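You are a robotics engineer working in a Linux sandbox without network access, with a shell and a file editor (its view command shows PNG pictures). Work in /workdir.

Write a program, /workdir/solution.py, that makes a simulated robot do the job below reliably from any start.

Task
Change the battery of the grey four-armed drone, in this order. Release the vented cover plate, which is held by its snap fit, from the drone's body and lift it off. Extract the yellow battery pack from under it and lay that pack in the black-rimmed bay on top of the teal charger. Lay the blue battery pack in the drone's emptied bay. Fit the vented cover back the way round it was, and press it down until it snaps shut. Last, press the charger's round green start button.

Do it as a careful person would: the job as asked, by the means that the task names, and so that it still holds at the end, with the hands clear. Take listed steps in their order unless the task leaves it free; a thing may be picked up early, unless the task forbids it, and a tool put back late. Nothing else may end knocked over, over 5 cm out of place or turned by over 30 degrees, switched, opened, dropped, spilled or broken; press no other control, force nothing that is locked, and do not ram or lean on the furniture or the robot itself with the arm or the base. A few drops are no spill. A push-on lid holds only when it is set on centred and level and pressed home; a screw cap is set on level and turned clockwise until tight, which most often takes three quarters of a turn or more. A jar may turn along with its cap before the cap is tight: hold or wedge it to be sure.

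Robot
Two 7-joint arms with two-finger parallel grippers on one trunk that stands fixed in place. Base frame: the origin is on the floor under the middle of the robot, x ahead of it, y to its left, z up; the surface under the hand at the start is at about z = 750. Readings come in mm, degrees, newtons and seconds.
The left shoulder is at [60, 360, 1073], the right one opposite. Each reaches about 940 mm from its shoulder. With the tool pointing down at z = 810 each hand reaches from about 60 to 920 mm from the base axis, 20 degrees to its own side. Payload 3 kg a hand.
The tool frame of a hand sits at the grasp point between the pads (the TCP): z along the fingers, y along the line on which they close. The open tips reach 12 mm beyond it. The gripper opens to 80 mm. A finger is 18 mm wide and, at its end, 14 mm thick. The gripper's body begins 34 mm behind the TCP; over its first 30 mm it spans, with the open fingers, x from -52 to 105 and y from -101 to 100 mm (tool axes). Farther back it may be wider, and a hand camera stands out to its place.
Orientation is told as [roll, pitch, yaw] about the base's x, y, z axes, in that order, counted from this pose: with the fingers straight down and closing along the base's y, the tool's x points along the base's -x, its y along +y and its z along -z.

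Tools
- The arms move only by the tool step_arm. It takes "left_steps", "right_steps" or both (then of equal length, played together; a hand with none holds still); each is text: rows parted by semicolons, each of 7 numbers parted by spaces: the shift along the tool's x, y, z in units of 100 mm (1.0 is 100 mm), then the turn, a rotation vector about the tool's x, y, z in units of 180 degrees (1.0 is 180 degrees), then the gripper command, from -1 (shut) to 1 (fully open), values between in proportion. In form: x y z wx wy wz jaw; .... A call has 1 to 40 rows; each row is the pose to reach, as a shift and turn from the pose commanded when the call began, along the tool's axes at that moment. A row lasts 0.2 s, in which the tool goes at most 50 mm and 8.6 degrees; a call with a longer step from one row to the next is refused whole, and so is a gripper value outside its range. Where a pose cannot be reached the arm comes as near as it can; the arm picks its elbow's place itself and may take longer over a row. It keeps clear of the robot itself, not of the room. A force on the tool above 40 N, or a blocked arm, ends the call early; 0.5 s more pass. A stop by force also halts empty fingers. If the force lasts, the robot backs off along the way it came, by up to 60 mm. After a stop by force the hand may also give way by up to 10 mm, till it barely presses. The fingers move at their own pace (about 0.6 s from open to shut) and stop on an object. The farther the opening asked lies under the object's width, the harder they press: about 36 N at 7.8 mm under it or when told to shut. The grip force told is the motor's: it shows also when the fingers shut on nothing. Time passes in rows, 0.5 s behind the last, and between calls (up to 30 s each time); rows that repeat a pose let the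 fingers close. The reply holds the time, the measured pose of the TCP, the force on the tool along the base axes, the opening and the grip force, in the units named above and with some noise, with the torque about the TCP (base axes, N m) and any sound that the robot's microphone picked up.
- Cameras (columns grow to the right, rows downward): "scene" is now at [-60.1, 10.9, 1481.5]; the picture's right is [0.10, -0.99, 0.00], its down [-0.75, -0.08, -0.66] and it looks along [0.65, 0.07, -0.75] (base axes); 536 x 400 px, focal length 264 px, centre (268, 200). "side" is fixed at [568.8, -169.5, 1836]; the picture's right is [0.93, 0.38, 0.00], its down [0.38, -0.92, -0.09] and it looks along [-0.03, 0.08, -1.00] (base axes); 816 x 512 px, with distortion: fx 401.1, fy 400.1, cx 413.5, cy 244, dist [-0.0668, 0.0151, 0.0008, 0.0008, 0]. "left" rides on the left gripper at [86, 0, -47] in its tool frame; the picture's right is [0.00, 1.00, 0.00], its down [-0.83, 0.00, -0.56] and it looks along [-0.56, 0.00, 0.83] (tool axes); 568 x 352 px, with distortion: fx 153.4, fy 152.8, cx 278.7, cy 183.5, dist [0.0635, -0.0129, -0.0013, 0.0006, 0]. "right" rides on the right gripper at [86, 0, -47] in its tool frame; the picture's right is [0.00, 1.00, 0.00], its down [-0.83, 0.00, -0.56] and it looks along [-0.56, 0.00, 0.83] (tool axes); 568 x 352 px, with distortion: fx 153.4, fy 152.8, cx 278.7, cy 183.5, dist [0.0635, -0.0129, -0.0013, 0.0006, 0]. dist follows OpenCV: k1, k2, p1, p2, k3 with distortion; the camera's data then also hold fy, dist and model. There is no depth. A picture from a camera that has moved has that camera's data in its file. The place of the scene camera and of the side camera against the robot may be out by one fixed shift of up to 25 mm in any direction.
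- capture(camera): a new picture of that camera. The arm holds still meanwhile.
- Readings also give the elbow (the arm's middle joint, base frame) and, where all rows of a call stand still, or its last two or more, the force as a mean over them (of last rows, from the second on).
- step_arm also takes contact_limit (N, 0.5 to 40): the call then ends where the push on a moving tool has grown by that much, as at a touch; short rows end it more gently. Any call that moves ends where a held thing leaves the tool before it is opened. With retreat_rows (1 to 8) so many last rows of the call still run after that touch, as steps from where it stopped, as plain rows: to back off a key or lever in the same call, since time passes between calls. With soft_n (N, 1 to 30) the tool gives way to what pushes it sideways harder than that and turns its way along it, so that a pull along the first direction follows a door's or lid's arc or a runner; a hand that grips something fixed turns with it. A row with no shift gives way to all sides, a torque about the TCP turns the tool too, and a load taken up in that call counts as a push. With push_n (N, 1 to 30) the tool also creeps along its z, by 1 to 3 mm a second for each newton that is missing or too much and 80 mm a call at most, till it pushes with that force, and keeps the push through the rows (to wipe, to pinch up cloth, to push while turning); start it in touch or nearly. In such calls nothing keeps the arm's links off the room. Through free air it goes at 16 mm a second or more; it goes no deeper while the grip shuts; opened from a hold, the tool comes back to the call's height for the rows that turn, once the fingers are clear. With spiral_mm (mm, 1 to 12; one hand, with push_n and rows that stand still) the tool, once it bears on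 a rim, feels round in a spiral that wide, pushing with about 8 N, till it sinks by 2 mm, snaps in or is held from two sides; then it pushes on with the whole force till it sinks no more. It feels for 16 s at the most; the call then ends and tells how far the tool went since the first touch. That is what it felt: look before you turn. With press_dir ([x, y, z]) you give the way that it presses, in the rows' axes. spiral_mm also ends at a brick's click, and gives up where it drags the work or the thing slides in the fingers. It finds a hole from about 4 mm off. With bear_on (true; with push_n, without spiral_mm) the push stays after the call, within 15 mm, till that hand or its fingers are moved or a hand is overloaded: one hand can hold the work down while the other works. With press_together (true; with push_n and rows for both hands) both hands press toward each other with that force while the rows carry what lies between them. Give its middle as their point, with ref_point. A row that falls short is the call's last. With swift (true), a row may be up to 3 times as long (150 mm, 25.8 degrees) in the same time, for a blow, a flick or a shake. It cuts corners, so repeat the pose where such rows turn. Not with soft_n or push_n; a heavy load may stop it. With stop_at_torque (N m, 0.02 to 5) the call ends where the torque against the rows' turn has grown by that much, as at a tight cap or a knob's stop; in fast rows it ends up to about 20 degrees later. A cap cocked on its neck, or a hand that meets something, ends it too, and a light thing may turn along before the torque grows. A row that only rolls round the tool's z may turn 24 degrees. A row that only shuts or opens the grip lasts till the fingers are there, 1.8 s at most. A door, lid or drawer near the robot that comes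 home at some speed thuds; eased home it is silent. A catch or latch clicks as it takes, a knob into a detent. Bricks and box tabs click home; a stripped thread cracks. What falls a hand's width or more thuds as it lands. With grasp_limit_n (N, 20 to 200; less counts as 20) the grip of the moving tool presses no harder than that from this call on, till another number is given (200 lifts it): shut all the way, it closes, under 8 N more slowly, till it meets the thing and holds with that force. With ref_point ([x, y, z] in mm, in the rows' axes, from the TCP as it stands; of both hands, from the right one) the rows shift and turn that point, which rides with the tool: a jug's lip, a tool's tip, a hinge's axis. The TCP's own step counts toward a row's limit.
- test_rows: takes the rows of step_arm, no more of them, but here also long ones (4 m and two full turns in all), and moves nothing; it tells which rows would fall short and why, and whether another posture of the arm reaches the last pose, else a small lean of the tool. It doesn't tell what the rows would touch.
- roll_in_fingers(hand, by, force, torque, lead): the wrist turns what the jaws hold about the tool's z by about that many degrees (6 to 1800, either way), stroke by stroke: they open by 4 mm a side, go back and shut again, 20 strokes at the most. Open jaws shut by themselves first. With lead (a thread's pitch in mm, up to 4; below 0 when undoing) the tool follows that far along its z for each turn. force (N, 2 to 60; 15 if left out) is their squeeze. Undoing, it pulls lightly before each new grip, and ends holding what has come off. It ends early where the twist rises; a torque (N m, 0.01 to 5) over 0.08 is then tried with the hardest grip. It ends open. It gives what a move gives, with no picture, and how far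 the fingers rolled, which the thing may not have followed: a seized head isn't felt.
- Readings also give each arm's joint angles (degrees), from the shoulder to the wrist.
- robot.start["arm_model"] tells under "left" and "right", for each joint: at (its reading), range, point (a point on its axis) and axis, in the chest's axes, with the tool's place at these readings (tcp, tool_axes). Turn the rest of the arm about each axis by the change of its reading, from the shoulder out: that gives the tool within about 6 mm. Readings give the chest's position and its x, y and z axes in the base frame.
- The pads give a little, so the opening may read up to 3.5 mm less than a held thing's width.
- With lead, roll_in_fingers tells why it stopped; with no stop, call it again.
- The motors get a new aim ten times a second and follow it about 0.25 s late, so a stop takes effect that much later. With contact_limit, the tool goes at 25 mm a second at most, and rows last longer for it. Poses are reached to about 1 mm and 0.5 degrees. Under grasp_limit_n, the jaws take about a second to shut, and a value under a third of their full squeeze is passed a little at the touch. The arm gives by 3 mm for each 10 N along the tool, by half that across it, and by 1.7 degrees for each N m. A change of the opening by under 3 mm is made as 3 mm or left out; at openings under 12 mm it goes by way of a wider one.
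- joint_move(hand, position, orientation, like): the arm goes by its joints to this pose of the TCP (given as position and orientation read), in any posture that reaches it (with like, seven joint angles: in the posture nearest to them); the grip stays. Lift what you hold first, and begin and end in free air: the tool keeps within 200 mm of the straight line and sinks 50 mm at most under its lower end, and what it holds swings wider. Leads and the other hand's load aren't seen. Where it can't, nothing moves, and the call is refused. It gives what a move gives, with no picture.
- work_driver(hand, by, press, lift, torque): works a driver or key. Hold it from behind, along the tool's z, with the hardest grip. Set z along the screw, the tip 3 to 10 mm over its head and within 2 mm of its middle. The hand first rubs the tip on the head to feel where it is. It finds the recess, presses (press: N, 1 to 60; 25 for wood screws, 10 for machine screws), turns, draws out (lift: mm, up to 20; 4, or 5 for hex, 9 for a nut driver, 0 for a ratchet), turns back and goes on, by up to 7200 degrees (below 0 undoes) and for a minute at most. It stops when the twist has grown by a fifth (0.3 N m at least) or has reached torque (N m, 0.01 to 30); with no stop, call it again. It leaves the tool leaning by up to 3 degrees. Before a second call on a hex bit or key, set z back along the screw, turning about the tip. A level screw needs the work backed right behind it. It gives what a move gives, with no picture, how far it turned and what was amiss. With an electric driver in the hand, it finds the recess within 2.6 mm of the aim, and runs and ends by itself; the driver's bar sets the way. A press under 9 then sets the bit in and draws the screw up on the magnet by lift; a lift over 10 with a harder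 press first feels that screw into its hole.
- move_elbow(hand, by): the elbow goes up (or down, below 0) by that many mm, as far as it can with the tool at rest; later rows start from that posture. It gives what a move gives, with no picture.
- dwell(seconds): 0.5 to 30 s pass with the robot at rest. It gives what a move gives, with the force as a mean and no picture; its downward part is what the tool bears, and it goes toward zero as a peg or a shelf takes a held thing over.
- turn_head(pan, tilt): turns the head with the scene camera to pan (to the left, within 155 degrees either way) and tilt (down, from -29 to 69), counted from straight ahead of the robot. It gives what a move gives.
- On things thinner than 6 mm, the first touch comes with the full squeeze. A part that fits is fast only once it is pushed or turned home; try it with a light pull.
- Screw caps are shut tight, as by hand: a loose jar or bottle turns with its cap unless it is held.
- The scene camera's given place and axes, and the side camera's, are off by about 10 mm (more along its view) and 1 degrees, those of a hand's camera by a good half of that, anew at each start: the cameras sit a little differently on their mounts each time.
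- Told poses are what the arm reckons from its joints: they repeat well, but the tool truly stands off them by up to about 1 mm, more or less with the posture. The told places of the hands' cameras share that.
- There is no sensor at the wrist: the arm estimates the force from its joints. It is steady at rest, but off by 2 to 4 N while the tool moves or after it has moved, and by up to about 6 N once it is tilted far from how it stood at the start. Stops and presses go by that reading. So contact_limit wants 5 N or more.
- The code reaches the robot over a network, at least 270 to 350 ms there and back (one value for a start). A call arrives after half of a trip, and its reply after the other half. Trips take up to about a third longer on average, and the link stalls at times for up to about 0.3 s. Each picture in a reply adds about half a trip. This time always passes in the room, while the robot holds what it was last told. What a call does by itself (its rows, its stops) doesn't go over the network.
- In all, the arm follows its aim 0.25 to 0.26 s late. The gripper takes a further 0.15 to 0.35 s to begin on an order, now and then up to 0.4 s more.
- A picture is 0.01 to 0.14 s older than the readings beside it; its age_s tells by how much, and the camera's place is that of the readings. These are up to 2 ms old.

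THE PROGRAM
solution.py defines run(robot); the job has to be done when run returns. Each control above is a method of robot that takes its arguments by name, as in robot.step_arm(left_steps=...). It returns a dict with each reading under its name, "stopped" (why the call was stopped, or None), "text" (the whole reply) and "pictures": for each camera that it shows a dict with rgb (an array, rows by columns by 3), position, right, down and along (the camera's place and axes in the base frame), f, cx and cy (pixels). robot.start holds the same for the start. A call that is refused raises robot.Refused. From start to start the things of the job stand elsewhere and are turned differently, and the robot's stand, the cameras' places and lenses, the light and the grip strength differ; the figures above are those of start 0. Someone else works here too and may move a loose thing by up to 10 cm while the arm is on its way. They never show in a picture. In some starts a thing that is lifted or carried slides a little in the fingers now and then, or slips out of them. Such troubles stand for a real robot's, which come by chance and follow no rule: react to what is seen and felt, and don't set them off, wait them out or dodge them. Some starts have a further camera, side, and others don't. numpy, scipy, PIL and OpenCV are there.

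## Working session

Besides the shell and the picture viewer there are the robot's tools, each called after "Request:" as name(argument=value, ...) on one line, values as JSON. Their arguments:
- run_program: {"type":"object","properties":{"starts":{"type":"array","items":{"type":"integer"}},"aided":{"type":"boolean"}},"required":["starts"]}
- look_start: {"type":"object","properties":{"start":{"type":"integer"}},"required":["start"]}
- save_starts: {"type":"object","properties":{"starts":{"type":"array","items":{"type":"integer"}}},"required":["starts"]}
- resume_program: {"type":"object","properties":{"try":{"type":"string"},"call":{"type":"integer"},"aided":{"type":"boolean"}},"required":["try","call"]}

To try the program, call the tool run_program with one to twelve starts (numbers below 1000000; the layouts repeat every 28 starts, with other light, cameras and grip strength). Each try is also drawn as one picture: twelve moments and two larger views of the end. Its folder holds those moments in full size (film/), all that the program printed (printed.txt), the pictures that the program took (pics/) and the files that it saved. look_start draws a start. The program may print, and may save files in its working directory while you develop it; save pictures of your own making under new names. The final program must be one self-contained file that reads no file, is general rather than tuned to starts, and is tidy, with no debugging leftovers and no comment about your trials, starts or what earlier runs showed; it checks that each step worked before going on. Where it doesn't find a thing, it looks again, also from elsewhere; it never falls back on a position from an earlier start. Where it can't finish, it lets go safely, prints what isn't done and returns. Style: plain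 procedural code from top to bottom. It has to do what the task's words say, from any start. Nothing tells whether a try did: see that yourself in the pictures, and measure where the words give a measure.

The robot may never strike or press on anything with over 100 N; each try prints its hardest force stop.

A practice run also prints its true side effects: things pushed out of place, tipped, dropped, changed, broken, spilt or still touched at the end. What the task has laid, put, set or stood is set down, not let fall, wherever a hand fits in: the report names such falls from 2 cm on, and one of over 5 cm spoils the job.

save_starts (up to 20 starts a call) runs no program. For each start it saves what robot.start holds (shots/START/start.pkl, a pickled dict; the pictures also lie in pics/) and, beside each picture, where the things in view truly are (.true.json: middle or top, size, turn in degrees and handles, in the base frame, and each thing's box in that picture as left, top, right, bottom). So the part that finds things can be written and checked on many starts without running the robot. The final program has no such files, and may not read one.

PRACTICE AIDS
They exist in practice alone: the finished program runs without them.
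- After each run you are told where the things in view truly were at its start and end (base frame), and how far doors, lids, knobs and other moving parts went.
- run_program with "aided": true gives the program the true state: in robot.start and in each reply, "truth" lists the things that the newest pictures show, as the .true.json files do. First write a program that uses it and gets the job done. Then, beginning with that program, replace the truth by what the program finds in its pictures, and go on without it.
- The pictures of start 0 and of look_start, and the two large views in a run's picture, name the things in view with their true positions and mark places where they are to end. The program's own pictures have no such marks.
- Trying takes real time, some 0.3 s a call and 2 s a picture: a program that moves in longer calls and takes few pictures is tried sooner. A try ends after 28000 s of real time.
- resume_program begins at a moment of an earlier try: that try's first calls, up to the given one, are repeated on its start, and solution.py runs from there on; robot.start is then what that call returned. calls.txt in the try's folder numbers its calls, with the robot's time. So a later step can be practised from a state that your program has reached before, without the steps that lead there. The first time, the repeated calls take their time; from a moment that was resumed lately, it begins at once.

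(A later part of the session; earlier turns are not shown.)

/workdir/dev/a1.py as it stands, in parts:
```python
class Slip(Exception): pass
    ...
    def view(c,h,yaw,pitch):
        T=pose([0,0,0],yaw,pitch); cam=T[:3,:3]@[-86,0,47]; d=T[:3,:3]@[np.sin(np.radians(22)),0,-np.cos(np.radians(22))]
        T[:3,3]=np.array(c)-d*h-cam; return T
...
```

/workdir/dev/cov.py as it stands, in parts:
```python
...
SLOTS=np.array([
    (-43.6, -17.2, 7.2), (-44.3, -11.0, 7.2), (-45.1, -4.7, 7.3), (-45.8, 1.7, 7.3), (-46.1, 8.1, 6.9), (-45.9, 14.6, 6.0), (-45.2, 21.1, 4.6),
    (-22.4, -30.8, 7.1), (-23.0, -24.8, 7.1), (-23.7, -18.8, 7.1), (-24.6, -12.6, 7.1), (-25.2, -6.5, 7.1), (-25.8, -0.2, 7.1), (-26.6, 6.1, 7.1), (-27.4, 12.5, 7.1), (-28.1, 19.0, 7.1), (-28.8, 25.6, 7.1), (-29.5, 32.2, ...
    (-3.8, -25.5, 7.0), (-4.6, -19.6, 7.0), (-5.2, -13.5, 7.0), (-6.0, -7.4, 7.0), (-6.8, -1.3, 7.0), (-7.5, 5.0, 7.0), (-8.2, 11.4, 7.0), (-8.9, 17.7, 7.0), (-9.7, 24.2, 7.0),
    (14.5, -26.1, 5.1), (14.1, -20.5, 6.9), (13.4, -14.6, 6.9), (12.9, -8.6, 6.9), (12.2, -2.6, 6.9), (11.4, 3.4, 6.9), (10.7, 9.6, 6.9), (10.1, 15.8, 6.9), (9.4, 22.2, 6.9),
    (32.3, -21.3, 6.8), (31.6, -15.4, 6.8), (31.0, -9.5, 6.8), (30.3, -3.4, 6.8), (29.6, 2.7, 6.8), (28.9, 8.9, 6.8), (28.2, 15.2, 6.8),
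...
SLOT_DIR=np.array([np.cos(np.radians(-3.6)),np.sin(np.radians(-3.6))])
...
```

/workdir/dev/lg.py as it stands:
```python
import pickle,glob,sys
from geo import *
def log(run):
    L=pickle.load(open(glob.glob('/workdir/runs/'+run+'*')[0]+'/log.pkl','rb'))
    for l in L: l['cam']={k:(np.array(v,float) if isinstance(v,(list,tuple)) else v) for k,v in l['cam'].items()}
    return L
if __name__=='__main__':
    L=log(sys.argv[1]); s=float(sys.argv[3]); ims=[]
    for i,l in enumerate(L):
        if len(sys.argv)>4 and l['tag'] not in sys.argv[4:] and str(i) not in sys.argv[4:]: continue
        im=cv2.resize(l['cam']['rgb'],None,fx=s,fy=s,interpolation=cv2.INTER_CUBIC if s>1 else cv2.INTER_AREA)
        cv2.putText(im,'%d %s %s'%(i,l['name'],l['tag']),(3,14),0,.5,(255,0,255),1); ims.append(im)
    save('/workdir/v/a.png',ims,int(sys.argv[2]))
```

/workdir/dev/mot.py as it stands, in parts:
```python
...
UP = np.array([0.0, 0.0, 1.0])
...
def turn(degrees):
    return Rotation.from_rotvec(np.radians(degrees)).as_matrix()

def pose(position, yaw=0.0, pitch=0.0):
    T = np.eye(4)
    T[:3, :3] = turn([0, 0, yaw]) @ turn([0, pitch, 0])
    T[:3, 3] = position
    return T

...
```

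View /workdir/v/a.png

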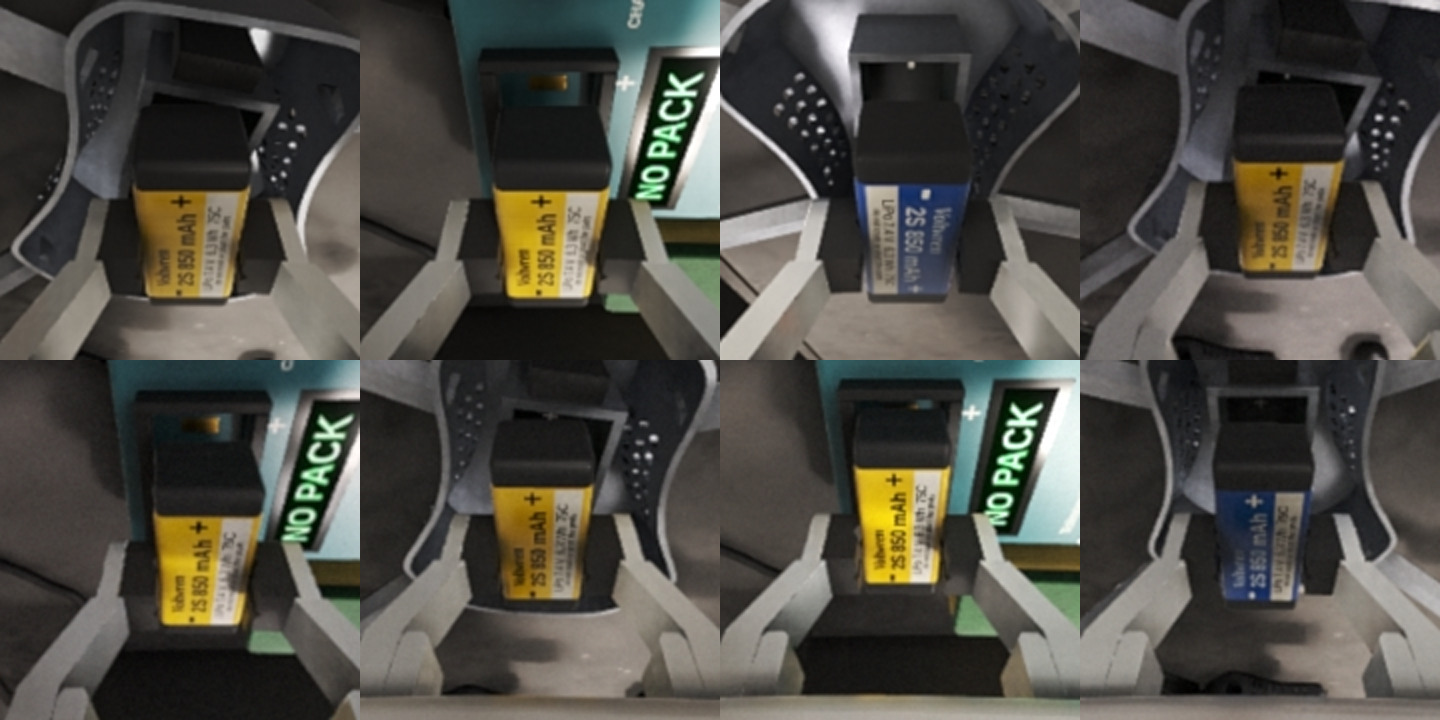

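```bash
cd /workdir/dev; cat > vis.py <<'E'
import cv2
import numpy as np
from scipy.optimize import least_squares
from scipy.spatial.transform import Rotation
from mot import turn, pose, yaw_of, gap, raised, UP

GREY = (1, 1, 1)


def shifted(T, x):
    """T after a shift x[:3] (mm) and a turn x[3:6] (degrees) in its own axes."""
    step = pose(x[:3])
    step[:3, :3] = turn(x[3:6])
    return T @ step


def edges(line, z, colour=GREY, spacing=3.0):
    """Edge points along a polyline: place, direction to its left, and the change of colour that way."""
    line = np.array(line, float)
    run = np.r_[0, np.cumsum(np.linalg.norm(np.diff(line, axis=0), axis=1))]
    count = max(1, round(run[-1] / spacing))
    at = (np.arange(count) + 0.5) * run[-1] / count
    back, here, ahead = (np.stack([np.interp(at + d, run, c) for c in line.T], 1) for d in (-0.1, 0, 0.1))
    along = (ahead - back) / np.linalg.norm(ahead - back, axis=1)[:, None]
    colour = np.tile(np.array(colour) / np.linalg.norm(colour), (count, 1))
    return np.c_[here, np.full(count, z), -along[:, 1], along[:, 0], np.zeros(count), colour]


def view_of(picture):
    axes = np.array([picture["right"], picture["down"], picture["along"]], float).T
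    told = pose(picture["position"])
    told[:3, :3] = Rotation.from_matrix(axes).as_matrix()
    dist = picture.get("dist")
    return {"told": told, "mount": np.zeros(6), "image": cv2.GaussianBlur(picture["rgb"].astype(np.float32), (0, 0), 0.6),
            "f": np.array([picture["f"], picture.get("fy") or picture["f"]]), "centre": np.array([picture["cx"], picture["cy"]]),
            "dist": np.zeros(5) if dist is None else np.array(dist, float)}


def camera_pose(view):
    return shifted(view["told"], view["mount"])


def project(view, T, points):
    M = np.linalg.inv(camera_pose(view)) @ T
    p = points @ M[:3, :3].T + M[:3, 3]
    depth = np.maximum(p[..., 2], np.hypot(p[..., 0], p[..., 1]) / 2.4 + 1e-6)
    x, y = p[..., 0] / depth, p[..., 1] / depth
    k1, k2, p1, p2, k3 = view["dist"]
    r2 = x * x + y * y
    g = 1 + r2 * (k1 + r2 * (k2 + r2 * k3))
    bent = np.stack([x * g + 2 * p1 * x * y + p2 * (r2 + 2 * x * x), y * g + p1 * (r2 + 2 * y * y) + 2 * p2 * x * y], -1)
    return np.where((depth > p[..., 2])[..., None], -99, bent * view["f"] + view["centre"])


def sample(view, pixels):
    x, y = pixels[..., 0].astype(np.float32), pixels[..., 1].astype(np.float32)
    height, width = view["image"].shape[:2]
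    inside = (x > 2) & (x < width - 3) & (y > 2) & (y < height - 3)
    return cv2.remap(view["image"], x, y, cv2.INTER_CUBIC, borderMode=cv2.BORDER_REPLICATE), inside


def plane_image(view, T, half, cell):
    """The picture laid on the x-y plane of T: columns follow x, rows follow y."""
    ticks = np.arange(-round(half / cell), round(half / cell) + 1) * cell
    x, y = np.meshgrid(ticks, ticks)
    return sample(view, project(view, T, np.stack([x, y, 0 * x], -1)))


def search(model, view, T, reach, yaws, scales=(1.0,), cell=1.0):
    """Best match of the model within reach of T in its plane, as (share of edges that agree, pose)."""
    eye = (np.linalg.inv(T) @ camera_pose(view))[:3, 3]
    radius = int(max(scales) * (np.hypot(model[:, 0], model[:, 1]) + abs(model[:, 2]) * np.hypot(*eye[:2]) / eye[2]).max() * 1.2 / cell) + 3
    image, inside = plane_image(view, T, reach + radius * cell, cell)
    image = cv2.GaussianBlur(image, (0, 0), 0.7)
    slopes = [cv2.Sobel(image, -1, dx, 1 - dx) / 8 for dx in (1, 0)]
    size = np.sqrt(sum((g * g).sum(2) for g in slopes)) + 1.0 + 0.02 * image.max(2)
    slopes = [cv2.GaussianBlur(g * (inside / size)[..., None], (0, 0), 0.6) for g in slopes]
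    best = (-1.0, T)
    for scale in scales:
        for yaw in yaws:
            points, normals = model[:, :3] @ turn([0, 0, yaw]).T * scale, model[:, 3:6] @ turn([0, 0, yaw]).T
            flat = eye[:2] + (points[:, :2] - eye[:2]) * eye[2] / (eye[2] - points[:, 2:])
            col, row = np.clip(np.round(flat / cell).astype(int) + radius, 0, 2 * radius).T
            score = 0
            for axis in (0, 1):
                stencil = np.zeros((2 * radius + 1, 2 * radius + 1, 3), np.float32)
                np.add.at(stencil, (row, col), normals[:, axis, None] * model[:, 6:] / len(model))
                score = score + cv2.matchTemplate(slopes[axis], stencil, cv2.TM_CCORR)
            _, value, _, spot = cv2.minMaxLoc(score)
            if value > best[0]:
                place = np.r_[(np.array(spot) - len(score) // 2) * cell, 0]
                best = (value, T @ pose(eye + (place - eye) / scale, yaw))
    return best


def measure(model, view, T, reach):
    """For each model point the nearest clear edge of its kind: pixel, direction across it, and whether one was found."""
    at = project(view, T, model[:, :3])
    along = project(view, T, model[:, :3] + 0.5 * np.cross(model[:, 3:6], UP)) - at
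    along /= np.linalg.norm(along, axis=1)[:, None] + 1e-9
    step = project(view, T, model[:, :3] + 0.5 * model[:, 3:6]) - at
    across = along[:, ::-1] * [1, -1]
    across *= np.sign((across * step).sum(1))[:, None]
    limit = np.clip(2 * reach * (across * step).sum(1), 1.5, 14)[:, None]
    offsets = np.arange(-30, 31) * 0.5
    strip = at[:, None] + offsets[:, None] * across[:, None]
    profile = sum(sample(view, strip + side * along[:, None])[0] for side in (-1, 0, 1)) / 3
    slope = np.gradient(profile, 0.5, axis=1)
    strength = (slope * model[:, None, 6:]).sum(2)
    peak = (strength >= np.roll(strength, 1, 1)) & (strength > np.roll(strength, -1, 1)) & (abs(offsets) <= limit)
    peak &= (strength > 0.6 * np.linalg.norm(slope, axis=2)) & (strength > 2 + 0.02 * profile.max(2))
    merit = np.sqrt(np.where(peak, strength, 0)) * np.exp(-((offsets / limit) ** 2))
    k, n = np.clip(merit.argmax(1), 1, len(offsets) - 2), np.arange(len(model))
    a, b, c = strength[n, k - 1], strength[n, k], strength[n, k + 1]
    offset = offsets[k] + 0.25 * np.clip((a - c) / np.minimum(a - 2 * b + c, -1e-6), -1, 1)
    found = (merit.max(1) > 0) & sample(view, at[None])[1][0]
    return at + offset[:, None] * across, across, found


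def misses(model, view, T, seen, bloom):
    pixels, across, found = seen
    return (((project(view, T, model[:, :3]) - pixels) * across).sum(1) - bloom)[found]


def fit(model, views, T, slack, reaches=(3, 2, 1, 1)):
    """Refines the pose T on the edges in the views. slack tells how far each of its six values may be off."""
    x = np.zeros(7)
    for reach in reaches:
        seen = [measure(model, view, shifted(T, x), reach) for view in views]

        def errors(x):
            miss = np.concatenate([misses(model, v, shifted(T, x), s, x[6]) for v, s in zip(views, seen)])
            soft = 0.3 + 0.2 * reach
            return np.r_[np.sign(miss) * soft * np.sqrt(np.log1p((miss / soft) ** 2)), x / [*slack, 1]]

        x = least_squares(errors, x, method="lm", max_nfev=100).x
    T = shifted(T, x)
    agree = [(abs(misses(model, view, T, measure(model, view, T, 1), x[6])) < 0.8).sum() / len(model) for view in views]
    return min(agree), T


def calibrate(model, views, poses):
    """The camera's true seat on its hand and the model's pose, from views of it that were fitted one by one."""
    seen = [measure(model, view, T, 1) for view, T in zip(views, poses)]

    def errors(x):
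        miss = np.concatenate([misses(model, {**v, "mount": x[7:]}, shifted(poses[0], x), s, x[6]) for v, s in zip(views, seen)])
        tilt = np.degrees(shifted(poses[0], x)[:2, 2])
        return np.r_[miss, tilt / 0.2, x[6], x[7:] / [8, 8, 15, 0.6, 0.6, 0.6]]

    x = least_squares(errors, np.r_[np.zeros(7), views[0]["mount"]], method="lm").x
    result = least_squares(errors, x, loss="cauchy", f_scale=0.5)
    return result.x[7:], shifted(poses[0], result.x), np.median(abs(result.fun))
E
cat > mod.py <<'E'
from vis import *
from cov import SLOTS, SLOT_DIR
def slot_model(S=SLOTS,w=1.15):
    d=SLOT_DIR; n=np.array([-d[1],d[0]]); out=[]
    for u,v,h in S:
        c=np.array([u,v])
        for s in (1,-1):
            out.append(edges([c+s*(n*w-d*(h-1.5)),c+s*(n*w+d*(h-1.5))],0,spacing=4))
            out.append(edges([c+s*(d*h+n*.3),c+s*(d*h-n*.3)],0))
    return np.concatenate(out)
COVER=slot_model()
E
cat > t1.py <<'E'
from mod import *
from lg import log
import time,pickle
np.set_printoptions(precision=2,suppress=True)
RUNS=('013_start2','013_start3','016_start0','016_start4','016_start5','016_start6','016_start7')
out={}
for run in RUNS:
    L=log(run); c=[l['truth']['drone battery bay']['top'] for l in L if 'drone battery bay' in l['truth']][0]; T0=pose([c[0],c[1],804],-102)
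    for h in ('left','right'):
        t=time.time()
        views=[view_of(l['cam']) for l in L if l['tag']=='cal' and l['name']==h]; poses=[]; q=[]
        for v in views:
            s,T=search(COVER,v,T0,25,(-2,0,2),np.arange(.82,1.19,.03))
            a,T=fit(COVER,[v],T,[5,5,5,2,2,3]); poses.append(T); q.append('%.2f/%.2f'%(s,a))
        m,T,r=calibrate(COVER,views,poses)
        E=np.linalg.inv(T0)@T
        print(run,h,*q,m,'| T',E[:3,3],Rotation.from_matrix(E[:3,:3]).as_rotvec(degrees=True),'%.2f'%r,'%.1fs'%(time.time()-t))
        out[run,h]=(m,T)
pickle.dump(out,open('cal.pkl','wb'))
E
python3 t1.py
```

```text
013_start2 left 0.72/0.99 0.76/0.99 0.74/0.93 0.74/0.93 [ 1.89  2.38  2.72  0.17  0.36 -0.61] | T [1.12 0.77 0.02] [ 0.19 -0.05  0.11] 0.18 2.8s
013_start2 right 0.72/0.99 0.75/1.00 0.74/0.99 0.71/0.98 [ 2.42 -0.95 -6.24  0.26  0.22 -1.23] | T [ 0.61 -0.1  -0.26] [ 0.06 -0.03  0.83] 0.19 2.7s
013_start3 left 0.77/0.99 0.80/0.99 0.77/0.93 0.73/0.94 [-1.62  1.01  3.64 -0.87  0.24  0.11] | T [1.74 0.23 0.58] [ 0.3  -0.16 -0.55] 0.15 2.8s
013_start3 right 0.78/0.99 0.80/0.99 0.78/0.94 0.76/0.97 [-7.86 -0.46  3.43  0.22  0.39 -0.15] | T [ 0.42  1.19 -0.11] [ 0.13 -0.31  0.26] 0.22 2.7s
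016_start0 left 0.77/0.99 0.82/1.00 0.78/0.90 0.83/0.94 [ 1.95  4.6  14.07  0.33  0.58 -0.07] | T [-0.13 -0.13  0.28] [0.02 0.05 0.66] 0.23 2.7s
016_start0 right 0.80/1.00 0.76/0.99 0.77/0.95 0.80/0.94 [-2.95 -2.92  4.3   0.96 -0.08  0.05] | T [1.63 1.22 1.2 ] [ 0.3   0.03 -0.26] 0.20 2.2s
016_start4 left 0.72/0.99 0.78/0.99 0.72/0.96 0.73/0.97 [ 4.89  5.58 -1.86 -1.    0.12  0.08] | T [0.49 0.12 0.12] [0.03 0.   0.15] 0.20 2.2s
016_start4 right 0.69/0.99 0.71/0.99 0.70/0.99 0.58/0.97 [  5.42  -0.21 -13.13  -0.06  -0.12  -0.13] | T [1.57 0.79 0.91] [ 0.04 -0.03 -0.56] 0.18 2.1s
016_start5 left 0.73/1.00 0.79/0.99 0.77/0.96 0.77/0.96 [ 6.35 -1.01  0.81  0.25  0.42 -0.22] | T [1.71 0.42 0.22] [ 0.03 -0.05 -0.11] 0.19 2.2s
016_start5 right 0.77/0.99 0.77/1.00 0.76/0.97 0.76/0.98 [-0.79  4.33 -3.89 -0.4  -0.21  0.1 ] | T [ 0.03 -0.22  0.4 ] [ 0.05 -0.02 -0.36] 0.19 2.5s
016_start6 left 0.78/0.99 0.81/0.99 0.74/0.88 0.83/0.93 [-0.17  3.63 14.43  0.05  0.37 -0.38] | T [1.24 0.02 0.53] [0.01 0.03 0.34] 0.23 2.2s
016_start6 right 0.79/1.00 0.80/0.99 0.79/0.97 0.78/0.97 [ 2.7  -4.54 -0.32 -0.   -0.21  0.3 ] | T [0.36 0.83 0.2 ] [ 0.04  0.09 -0.06] 0.15 2.3s
016_start7 left 0.78/0.99 0.77/0.99 0.45/0.78 0.32/0.61 [ -6.17  -5.06  19.62   0.7    6.8  -25.49] | T [ 1.68 -2.59 -1.44] [-2.34  3.05 27.02] 0.72 3.0s
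016_start7 right 0.62/0.87 0.64/0.88 0.63/0.99 0.62/0.99 [  0.74  -3.03 -21.84  -4.24   0.85  -3.17] | T [0.48 0.89 5.57] [-1.74  0.69  2.42] 0.37 2.5s
```

```bash
cd /workdir; ls; ls dev runs shots | head -120; cat dev/mot.py
```

```text
dev
pics
runs
shots
solution.py
start0
v
dev:
a1.py
a2.py
cal.pkl
cams.py
cov.py
crop.py
e0L.npy
e0R.npy
e1.py
e2.py
e3.py
e4.py
e5.py
e6.py
e7.py
e8.py
e9.py
geo.py
kin.py
lg.py
lib0.py
mk.py
mod.py
mont.py
mot.py
ref0.npy
t.py
t1.py
tab.py
vis.py
vw.py

runs:
003_start0
004_start0
005_start0
006_start0
007_start0
008_start1
009_start1
010_start1
011_start1
012_start1
013_start2
013_start3
014_start3
015_start3
016_start0
016_start3
016_start4
016_start5
016_start6
016_start7

shots:
0
1
10
11
12
13
14
15
16
17
18
19
2
20
21
22
23
24
25
26
27
3
4
5
6
7
8
9
import numpy as np, pickle
from scipy.spatial.transform import Rotation
np.set_printoptions(precision=1,suppress=True,linewidth=200)
DOWN = np.diag([-1.0, 1.0, -1.0])
UP = np.array([0.0, 0.0, 1.0])
SHOULDER = {"left": np.array([60.0, 360.0]), "right": np.array([60.0, -360.0])}
state = {}

def turn(degrees):
    return Rotation.from_rotvec(np.radians(degrees)).as_matrix()

def pose(position, yaw=0.0, pitch=0.0):
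    T = np.eye(4)
    T[:3, :3] = turn([0, 0, yaw]) @ turn([0, pitch, 0])
    T[:3, 3] = position
    return T

def hand_pose(hand):
    r = state["reading"]
    T = pose(r[hand + "_position"])
    T[:3, :3] = Rotation.from_euler("xyz", r[hand + "_orientation"], degrees=True).as_matrix()
    return T

def yaw_of(T):
    return np.degrees(np.arctan2(T[1, 0] - T[0, 1], T[0, 0] + T[1, 1]))

def wrist_yaw(hand, T):
    dx, dy = T[:2, 3] - SHOULDER[hand]
    middle = np.degrees(np.arctan2(dy, dx)) + (55 if hand == "right" else -55)
    return middle + (yaw_of(T) - middle + 180) % 360 - 180

def rows_through(hand, goals, step):
    here = last = hand_pose(hand)
    rows = []
    for goal in goals:
        ends = []
        for T in (last, goal):
            yaw = wrist_yaw(hand, T)
            lean = Rotation.from_matrix(turn([0, 0, -yaw]) @ T[:3, :3]).as_rotvec(degrees=True)
            ends.append(np.r_[T[:3, 3], yaw, lean])
        change = ends[1] - ends[0]
        count = int(max(np.linalg.norm(change[:3]) / step, np.linalg.norm(change[3:]) / 7.5)) + 1
        for k in range(1, count + 1):
            x = ends[0] + change * k / count
            R = DOWN @ here[:3, :3].T
            spin = Rotation.from_matrix(R @ turn([0, 0, x[3]]) @ turn(x[4:]) @ DOWN).as_rotvec()
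            rows.append([*R @ (x[:3] - here[:3, 3]) / 100, *spin / np.pi])
        last = goal
    return rows

def text_of(hand, rows):
    jaw = state["jaw"][hand] / 40 - 1
    return {hand + "_steps": "; ".join(" ".join("%.5f" % v for v in [*row, jaw]) for row in rows)}

def play(hand, rows, **options):
    r=state["reading"] = state["robot"].step_arm(**text_of(hand, rows), **options)
    state['notes'].append('%.1f %s %s %s F%s open %.1f %.0f j%s %s'%(r['t'],hand,r[hand+'_position'],r[hand+'_orientation'],r[hand+'_force'],r[hand+'_opening'],r[hand+'_gripper_force'],r[hand+'_joint angles'],
       [l for l in r['text'].split('\n') if not l.startswith(('left_','right_','t:','chest','head','left joints','right joints'))]))
    return r

def gap(A, B):
    return np.linalg.norm(A[:3, 3] - B[:3, 3]), np.degrees(Rotation.from_matrix(A[:3, :3].T @ B[:3, :3]).magnitude())

def move(hand, *goals, step=40, exact=False, **options):
    reply = play(hand, rows_through(hand, goals, step), **options)
    for _ in range(2 if exact else 0):
        mm, degrees = gap(hand_pose(hand), goals[-1])
        if reply["stopped"] or (mm < 0.4 and degrees < 0.3) or mm>6:
            break
        reply = play(hand, rows_through(hand, goals[-1:], step), **options)
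    mm, degrees = gap(hand_pose(hand), goals[-1])
    if not reply['stopped'] and (mm>8 or degrees>4): state['notes'].append('SHORT %.1f %.1f'%(mm,degrees))
    return reply

def jaws(hand, opening):
    state["jaw"][hand] = opening
    return play(hand, [[0] * 6] * 4)[hand + "_opening"]

def reachable(hand, *goals):
    reply = state["robot"].test_rows(**text_of(hand, rows_through(hand, goals, 40)[:40]))
    return "every row is in reach" in reply["text"]

def raised(T, mm):
    return pose(UP * mm) @ T

def look(camera,tag):
    r=state['robot'].capture(camera=camera)
    state['log'].append(dict(tag=tag,name=camera,cam=r['pictures'][camera],truth={x['name']:x for x in r.get('truth',[])},reading={k:v for k,v in state['reading'].items() if k not in('pictures','truth')}))
    state['truth'].update(state['log'][-1]['truth'])
    return r['pictures'][camera]

def travel(hand, goal, step=40):
    joints = state["reading"][hand + "_joint angles"]
    if abs(joints[4]) < 110 and reachable(hand, goal):
        return move(hand, goal, step=step)
    dx, dy = goal[:2, 3] - SHOULDER[hand]
    bearing = np.degrees(np.arctan2(dy, dx))
    roll = (bearing - wrist_yaw(hand, goal)) * (1 if hand == "right" else -1)
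    like = [float(v) for v in (bearing, 10, 0, 150, 0, 25, np.clip(roll, -200, 110))]
    angles = Rotation.from_matrix(goal[:3, :3]).as_euler("xyz", degrees=True)
    r=state["reading"] = state["robot"].joint_move(hand=hand, position=goal[:3, 3].tolist(), orientation=angles.tolist(), like=like)
    state['notes'].append('JM %s %s'%(r[hand+'_position'],r[hand+'_joint angles']))
    return r
```

```bash
cd /workdir; cat dev/a1.py; cat dev/vis.py; cat dev/mod.py; cat dev/t1.py; cat dev/lg.py
```

```text
class Slip(Exception): pass
def T_of(name,key='centre'):
    x=state['truth'][name]; return pose(x[key],x['yaw'])
def held(hand,w,tag):
    r=state['reading']
    if abs(r[hand+'_opening']-w)>1.5: print('[w',tag,r[hand+'_opening'],']',end=' ')
    if abs(r[hand+'_opening']-w)>20 or r[hand+'_gripper_force']<5 or 'left the tool' in r['text']:
        state['robot'].dwell(seconds=1.5); look(hand,'slip'); look('scene','slip')
        raise Slip(tag+' '+str({k:(v.get('centre'),v.get('yaw'),v.get('tilt')) for k,v in state['truth'].items() if 'pack' in k or 'cover' in k}))
def calm(hand,w,tag,*g,**k):
    move(hand,*g,**k); held(hand,w,tag)
def job(robot):
    bay=lambda: T_of('drone battery bay','top')
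    def D(u,v,z,yaw=0,pitch=0):
        B=bay(); B[2,3]=0
        return B@pose([u,v,z],yaw,pitch)
    def view(c,h,yaw,pitch):
        T=pose([0,0,0],yaw,pitch); cam=T[:3,:3]@[-86,0,47]; d=T[:3,:3]@[np.sin(np.radians(22)),0,-np.cos(np.radians(22))]
        T[:3,3]=np.array(c)-d*h-cam; return T
    top=lambda: D(0,0,804)[:3,3]
    move('left',pose([420,430,1000])); 
    move('right',pose([440,-220,960],0,18)); look('right','survey'); look('scene','survey')
    for yaw,pitch,h in ((0,0,160),(0,30,130),(85,0,95),(170,0,95)):
        move('right',view(top(),h,yaw,pitch)); look('right','cal')
    move('right',pose(top()+[100,-330,110],120))
    for yaw,pitch,h in ((0,0,160),(0,30,130),(-175,0,95)):
        move('left',view(top(),h,yaw,pitch)); look('left','cal')
    move('left',D(22,-2,835,1.5)); look('left','cal')
    move('right',D(63,128,776,245,-14)@pose([0,0,60])); jaws('right',56); look('right','cup')
    move('left',D(22,-2,815,1.5),exact=True); look('left','pre')
    move('left',D(22,-2,793.5,1.5),step=5,contact_limit=7)
    state['jaw']['left']=0; wc=play('left',[[0]*6]*7,grasp_limit_n=20)['left_opening']; look('left','gripped')
    move('right',D(63,128,776,245,-14),step=10,contact_limit=7); jaws('right',0)
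    G=hand_pose('left'); B0=bay()
    r=move('left',raised(G,20),step=1.5); print('pop',r.get('heard'),wc,end=' '); play('left',[[0]*6]*3,grasp_limit_n=200); look('left','popped'); print('tilt',state['truth']['drone frame']['tilt'],end=' '); held('left',wc,'pull')
    jaws('right',56); move('right',hand_pose('right')@pose([0,0,70]),pose(top()+[100,-300,80],100))
    calm('left',wc,'lift',raised(G,34),step=10)
    P=pose([45,240,34])@G
    calm('left',wc,'aside',P,step=25); look('left','parked')
    jaws('right',80)
    move('right',D(-25,0,850,180)); look('right','tub')
    Y=T_of('yellow battery pack')@pose([0,0,11],180)
    jaws('right',50); move('right',raised(Y,30),exact=True); look('right','yellow')
    move('right',Y,step=8,contact_limit=7); w=jaws('right',0); look('right','yellow held')
    calm('right',w,'ylift',raised(Y,45),step=15)
    calm('right',w,'ytub',D(-25,0,850,180),step=25); look('right','tub empty')
    look('scene','mid')
    K=T_of('charger bay','top')@pose([0,0,21],180)
    calm('right',w,'ycarry',pose([450,K[1,3]+40,845],90),raised(pose([-40,40,0])@K,60),step=30); look('right','charger')
    calm('right',w,'ycarry2',raised(pose([0,35,0])@K,40),step=30); look('right','charger')
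    calm('right',w,'ycarry3',raised(K,18),step=30,exact=True); look('right','charger near')
    move('right',raised(K,-4),step=4,contact_limit=6); jaws('right',45)
    move('right',raised(pose([0,10,0])@K,50),step=20); look('right','charger full')
    move('right',pose([500,K[1,3]+40,900],90),pose([440,-220,930],0,18)); look('right','survey2')
    jaws('right',55)
    for _ in range(3):
        B=T_of('blue battery pack')@pose([0,0,11.5],180); flip=False
        if abs(wrist_yaw('right',B)-np.degrees(np.arctan2(B[1,3]+360,B[0,3]-60))-55)>135: flip=True; B=B@pose([0,0,0],180)
        travel('right',raised(B,60)); look('right','blue')
        if gap(B,T_of('blue battery pack')@pose([0,0,11.5],0 if flip else 180))[0]>2: print('moved',end=' '); continue
        move('right',raised(B,30),exact=True); look('right','blue')
        if gap(B,T_of('blue battery pack')@pose([0,0,11.5],0 if flip else 180))[0]<2: break
        print('moved2',end=' '); move('right',raised(B,60))
    print('flip',flip,end=' ')
    move('right',B,step=8,contact_limit=7); w=jaws('right',0); look('right','blue held')
    calm('right',w,'blift',raised(B,65),step=15)
    y=0 if flip else 180
    travel('right',pose(top()+[0,-170,40],120),step=30); held('right',w,'bcarry')
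    calm('right',w,'bcarry2',D(25 if flip else -25,0,845,y),step=30); look('right','tub blue')
    calm('right',w,'bcarry3',D(0,0,815,y),exact=True); look('right','tub near')
    move('right',D(0,0,788,y),step=4,contact_limit=6); jaws('right',33)
    move('right',D(0,0,845,y),D(-25,0,845,y),step=20); look('right','tub full')
    move('right',pose(top()+[60,-330,90],90))
    held('left',wc,'wait')
    G=bay()@np.linalg.inv(B0)@G
    calm('left',wc,'back',raised(G,34),step=25); calm('left',wc,'back2',raised(G,14),step=10,exact=True); look('left','over')
    r=move('left',raised(G,-3),step=2,contact_limit=6); print('set',r.get('heard'),end=' '); jaws('left',80)
    move('left',raised(G,38),step=15); look('left','set')
    jaws('left',0); move('left',D(0,0,824),exact=True); r=move('left',D(0,0,810),step=2,contact_limit=12); print('press',r.get('heard'),end=' ')
    move('left',D(0,0,850),pose([420,430,1000],-60))
    b=np.array(state['truth']['charger start button']['handles'][0])
    jaws('right',0)
    move('right',pose([520,b[1]+100,900],-88)); move('right',pose(b+[0,60,75],-88)); look('right','button')
    move('right',pose(b+[0,0,30],-88),exact=True); look('right','button')
    r=move('right',pose(b+[0,0,6],-88),step=2,contact_limit=7); print('button',r.get('heard'))
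    move('right',pose(b+[0,0,40],-88),pose(b+[0,60,75],-88)); look('right','done')
    move('right',pose([520,b[1]+100,950],-40))
def run(robot):
    state.update(robot=robot,reading=robot.start,jaw={'left':80,'right':80},log=[],notes=[],truth={x['name']:x for x in robot.start['truth']})
    try: job(robot)
    except Slip as e: print('SLIP',e)
    finally:
        pickle.dump(state['log'],open('log.pkl','wb')); open('notes.txt','w').write('\n'.join(state['notes']))
        print([n[:22] for n in state['notes'] if n.startswith(('SHORT','JM'))])
import cv2
import numpy as np
from scipy.optimize import least_squares
from scipy.spatial.transform import Rotation
from mot import turn, pose, yaw_of, gap, raised, UP

GREY = (1, 1, 1)


def shifted(T, x):
    """T after a shift x[:3] (mm) and a turn x[3:6] (degrees) in its own axes."""
    step = pose(x[:3])
    step[:3, :3] = turn(x[3:6])
    return T @ step


def edges(line, z, colour=GREY, spacing=3.0):
    """Edge points along a polyline: place, direction to its left, and the change of colour that way."""
    line = np.array(line, float)
    run = np.r_[0, np.cumsum(np.linalg.norm(np.diff(line, axis=0), axis=1))]
    count = max(1, round(run[-1] / spacing))
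    at = (np.arange(count) + 0.5) * run[-1] / count
    back, here, ahead = (np.stack([np.interp(at + d, run, c) for c in line.T], 1) for d in (-0.1, 0, 0.1))
    along = (ahead - back) / np.linalg.norm(ahead - back, axis=1)[:, None]
    colour = np.tile(np.array(colour) / np.linalg.norm(colour), (count, 1))
    return np.c_[here, np.full(count, z), -along[:, 1], along[:, 0], np.zeros(count), colour]


def view_of(picture):
    axes = np.array([picture["right"], picture["down"], picture["along"]], float).T
    told = pose(picture["position"])
    told[:3, :3] = Rotation.from_matrix(axes).as_matrix()
    dist = picture.get("dist")
    return {"told": told, "mount": np.zeros(6), "image": cv2.GaussianBlur(picture["rgb"].astype(np.float32), (0, 0), 0.6),
            "f": np.array([picture["f"], picture.get("fy") or picture["f"]]), "centre": np.array([picture["cx"], picture["cy"]]),
            "dist": np.zeros(5) if dist is None else np.array(dist, float)}


def camera_pose(view):
    return shifted(view["told"], view["mount"])


def project(view, T, points):
    M = np.linalg.inv(camera_pose(view)) @ T
    p = points @ M[:3, :3].T + M[:3, 3]
    depth = np.maximum(p[..., 2], np.hypot(p[..., 0], p[..., 1]) / 2.4 + 1e-6)
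    x, y = p[..., 0] / depth, p[..., 1] / depth
    k1, k2, p1, p2, k3 = view["dist"]
    r2 = x * x + y * y
    g = 1 + r2 * (k1 + r2 * (k2 + r2 * k3))
    bent = np.stack([x * g + 2 * p1 * x * y + p2 * (r2 + 2 * x * x), y * g + p1 * (r2 + 2 * y * y) + 2 * p2 * x * y], -1)
    return np.where((depth > p[..., 2])[..., None], -99, bent * view["f"] + view["centre"])


def sample(view, pixels):
    x, y = pixels[..., 0].astype(np.float32), pixels[..., 1].astype(np.float32)
    height, width = view["image"].shape[:2]
    inside = (x > 2) & (x < width - 3) & (y > 2) & (y < height - 3)
    return cv2.remap(view["image"], x, y, cv2.INTER_CUBIC, borderMode=cv2.BORDER_REPLICATE), inside


def plane_image(view, T, half, cell):
    """The picture laid on the x-y plane of T: columns follow x, rows follow y."""
    ticks = np.arange(-round(half / cell), round(half / cell) + 1) * cell
    x, y = np.meshgrid(ticks, ticks)
    return sample(view, project(view, T, np.stack([x, y, 0 * x], -1)))


def search(model, view, T, reach, yaws, scales=(1.0,), cell=1.0):
    """Best match of the model within reach of T in its plane, as (share of edges that agree, pose)."""
    eye = (np.linalg.inv(T) @ camera_pose(view))[:3, 3]
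    radius = int(max(scales) * (np.hypot(model[:, 0], model[:, 1]) + abs(model[:, 2]) * np.hypot(*eye[:2]) / eye[2]).max() * 1.2 / cell) + 3
    image, inside = plane_image(view, T, reach + radius * cell, cell)
    image = cv2.GaussianBlur(image, (0, 0), 0.7)
    slopes = [cv2.Sobel(image, -1, dx, 1 - dx) / 8 for dx in (1, 0)]
    size = np.sqrt(sum((g * g).sum(2) for g in slopes)) + 1.0 + 0.02 * image.max(2)
    slopes = [cv2.GaussianBlur(g * (inside / size)[..., None], (0, 0), 0.6) for g in slopes]
    best = (-1.0, T)
    for scale in scales:
        for yaw in yaws:
            points, normals = model[:, :3] @ turn([0, 0, yaw]).T * scale, model[:, 3:6] @ turn([0, 0, yaw]).T
            flat = eye[:2] + (points[:, :2] - eye[:2]) * eye[2] / (eye[2] - points[:, 2:])
            col, row = np.clip(np.round(flat / cell).astype(int) + radius, 0, 2 * radius).T
            score = 0
            for axis in (0, 1):
                stencil = np.zeros((2 * radius + 1, 2 * radius + 1, 3), np.float32)
                np.add.at(stencil, (row, col), normals[:, axis, None] * model[:, 6:] / len(model))
                score = score + cv2.matchTemplate(slopes[axis], stencil, cv2.TM_CCORR)
            _, value, _, spot = cv2.minMaxLoc(score)
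            if value > best[0]:
                place = np.r_[(np.array(spot) - len(score) // 2) * cell, 0]
                best = (value, T @ pose(eye + (place - eye) / scale, yaw))
    return best


def measure(model, view, T, reach):
    """For each model point the nearest clear edge of its kind: pixel, direction across it, and whether one was found."""
    at = project(view, T, model[:, :3])
    along = project(view, T, model[:, :3] + 0.5 * np.cross(model[:, 3:6], UP)) - at
    along /= np.linalg.norm(along, axis=1)[:, None] + 1e-9
    step = project(view, T, model[:, :3] + 0.5 * model[:, 3:6]) - at
    across = along[:, ::-1] * [1, -1]
    across *= np.sign((across * step).sum(1))[:, None]
    limit = np.clip(2 * reach * (across * step).sum(1), 1.5, 14)[:, None]
    offsets = np.arange(-30, 31) * 0.5
    strip = at[:, None] + offsets[:, None] * across[:, None]
    profile = sum(sample(view, strip + side * along[:, None])[0] for side in (-1, 0, 1)) / 3
    slope = np.gradient(profile, 0.5, axis=1)
    strength = (slope * model[:, None, 6:]).sum(2)
    peak = (strength >= np.roll(strength, 1, 1)) & (strength > np.roll(strength, -1, 1)) & (abs(offsets) <= limit)
    peak &= (strength > 0.6 * np.linalg.norm(slope, axis=2)) & (strength > 2 + 0.02 * profile.max(2))
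    merit = np.sqrt(np.where(peak, strength, 0)) * np.exp(-((offsets / limit) ** 2))
    k, n = np.clip(merit.argmax(1), 1, len(offsets) - 2), np.arange(len(model))
    a, b, c = strength[n, k - 1], strength[n, k], strength[n, k + 1]
    offset = offsets[k] + 0.25 * np.clip((a - c) / np.minimum(a - 2 * b + c, -1e-6), -1, 1)
    found = (merit.max(1) > 0) & sample(view, at[None])[1][0]
    return at + offset[:, None] * across, across, found


def misses(model, view, T, seen, bloom):
    pixels, across, found = seen
    return (((project(view, T, model[:, :3]) - pixels) * across).sum(1) - bloom)[found]


def fit(model, views, T, slack, reaches=(3, 2, 1, 1)):
    """Refines the pose T on the edges in the views. slack tells how far each of its six values may be off."""
    x = np.zeros(7)
    for reach in reaches:
        seen = [measure(model, view, shifted(T, x), reach) for view in views]

        def errors(x):
            miss = np.concatenate([misses(model, v, shifted(T, x), s, x[6]) for v, s in zip(views, seen)])
            soft = 0.3 + 0.2 * reach
            return np.r_[np.sign(miss) * soft * np.sqrt(np.log1p((miss / soft) ** 2)), x / [*slack, 1]]

        x = least_squares(errors, x, method="lm", max_nfev=100).x
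    T = shifted(T, x)
    agree = [(abs(misses(model, view, T, measure(model, view, T, 1), x[6])) < 0.8).sum() / len(model) for view in views]
    return min(agree), T


def calibrate(model, views, poses):
    """The camera's true seat on its hand and the model's pose, from views of it that were fitted one by one."""
    seen = [measure(model, view, T, 1) for view, T in zip(views, poses)]

    def errors(x):
        miss = np.concatenate([misses(model, {**v, "mount": x[7:]}, shifted(poses[0], x), s, x[6]) for v, s in zip(views, seen)])
        tilt = np.degrees(shifted(poses[0], x)[:2, 2])
        return np.r_[miss, tilt / 0.2, x[6], x[7:] / [8, 8, 15, 0.6, 0.6, 0.6]]

    x = least_squares(errors, np.r_[np.zeros(7), views[0]["mount"]], method="lm").x
    result = least_squares(errors, x, loss="cauchy", f_scale=0.5)
    return result.x[7:], shifted(poses[0], result.x), np.median(abs(result.fun))
from vis import *
from cov import SLOTS, SLOT_DIR
def slot_model(S=SLOTS,w=1.15):
    d=SLOT_DIR; n=np.array([-d[1],d[0]]); out=[]
    for u,v,h in S:
        c=np.array([u,v])
        for s in (1,-1):
            out.append(edges([c+s*(n*w-d*(h-1.5)),c+s*(n*w+d*(h-1.5))],0,spacing=4))
            out.append(edges([c+s*(d*h+n*.3),c+s*(d*h-n*.3)],0))
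    return np.concatenate(out)
COVER=slot_model()
from mod import *
from lg import log
import time,pickle
np.set_printoptions(precision=2,suppress=True)
RUNS=('013_start2','013_start3','016_start0','016_start4','016_start5','016_start6','016_start7')
out={}
for run in RUNS:
    L=log(run); c=[l['truth']['drone battery bay']['top'] for l in L if 'drone battery bay' in l['truth']][0]; T0=pose([c[0],c[1],804],-102)
    for h in ('left','right'):
        t=time.time()
        views=[view_of(l['cam']) for l in L if l['tag']=='cal' and l['name']==h]; poses=[]; q=[]
        for v in views:
            s,T=search(COVER,v,T0,25,(-2,0,2),np.arange(.82,1.19,.03))
            a,T=fit(COVER,[v],T,[5,5,5,2,2,3]); poses.append(T); q.append('%.2f/%.2f'%(s,a))
        m,T,r=calibrate(COVER,views,poses)
        E=np.linalg.inv(T0)@T
        print(run,h,*q,m,'| T',E[:3,3],Rotation.from_matrix(E[:3,:3]).as_rotvec(degrees=True),'%.2f'%r,'%.1fs'%(time.time()-t))
        out[run,h]=(m,T)
pickle.dump(out,open('cal.pkl','wb'))
import pickle,glob,sys
from geo import *
def log(run):
    L=pickle.load(open(glob.glob('/workdir/runs/'+run+'*')[0]+'/log.pkl','rb'))
    for l in L: l['cam']={k:(np.array(v,float) if isinstance(v,(list,tuple)) else v) for k,v in l['cam'].items()}
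    return L
if __name__=='__main__':
    L=log(sys.argv[1]); s=float(sys.argv[3]); ims=[]
    for i,l in enumerate(L):
        if len(sys.argv)>4 and l['tag'] not in sys.argv[4:] and str(i) not in sys.argv[4:]: continue
        im=cv2.resize(l['cam']['rgb'],None,fx=s,fy=s,interpolation=cv2.INTER_CUBIC if s>1 else cv2.INTER_AREA)
        cv2.putText(im,'%d %s %s'%(i,l['name'],l['tag']),(3,14),0,.5,(255,0,255),1); ims.append(im)
    save('/workdir/v/a.png',ims,int(sys.argv[2]))
```

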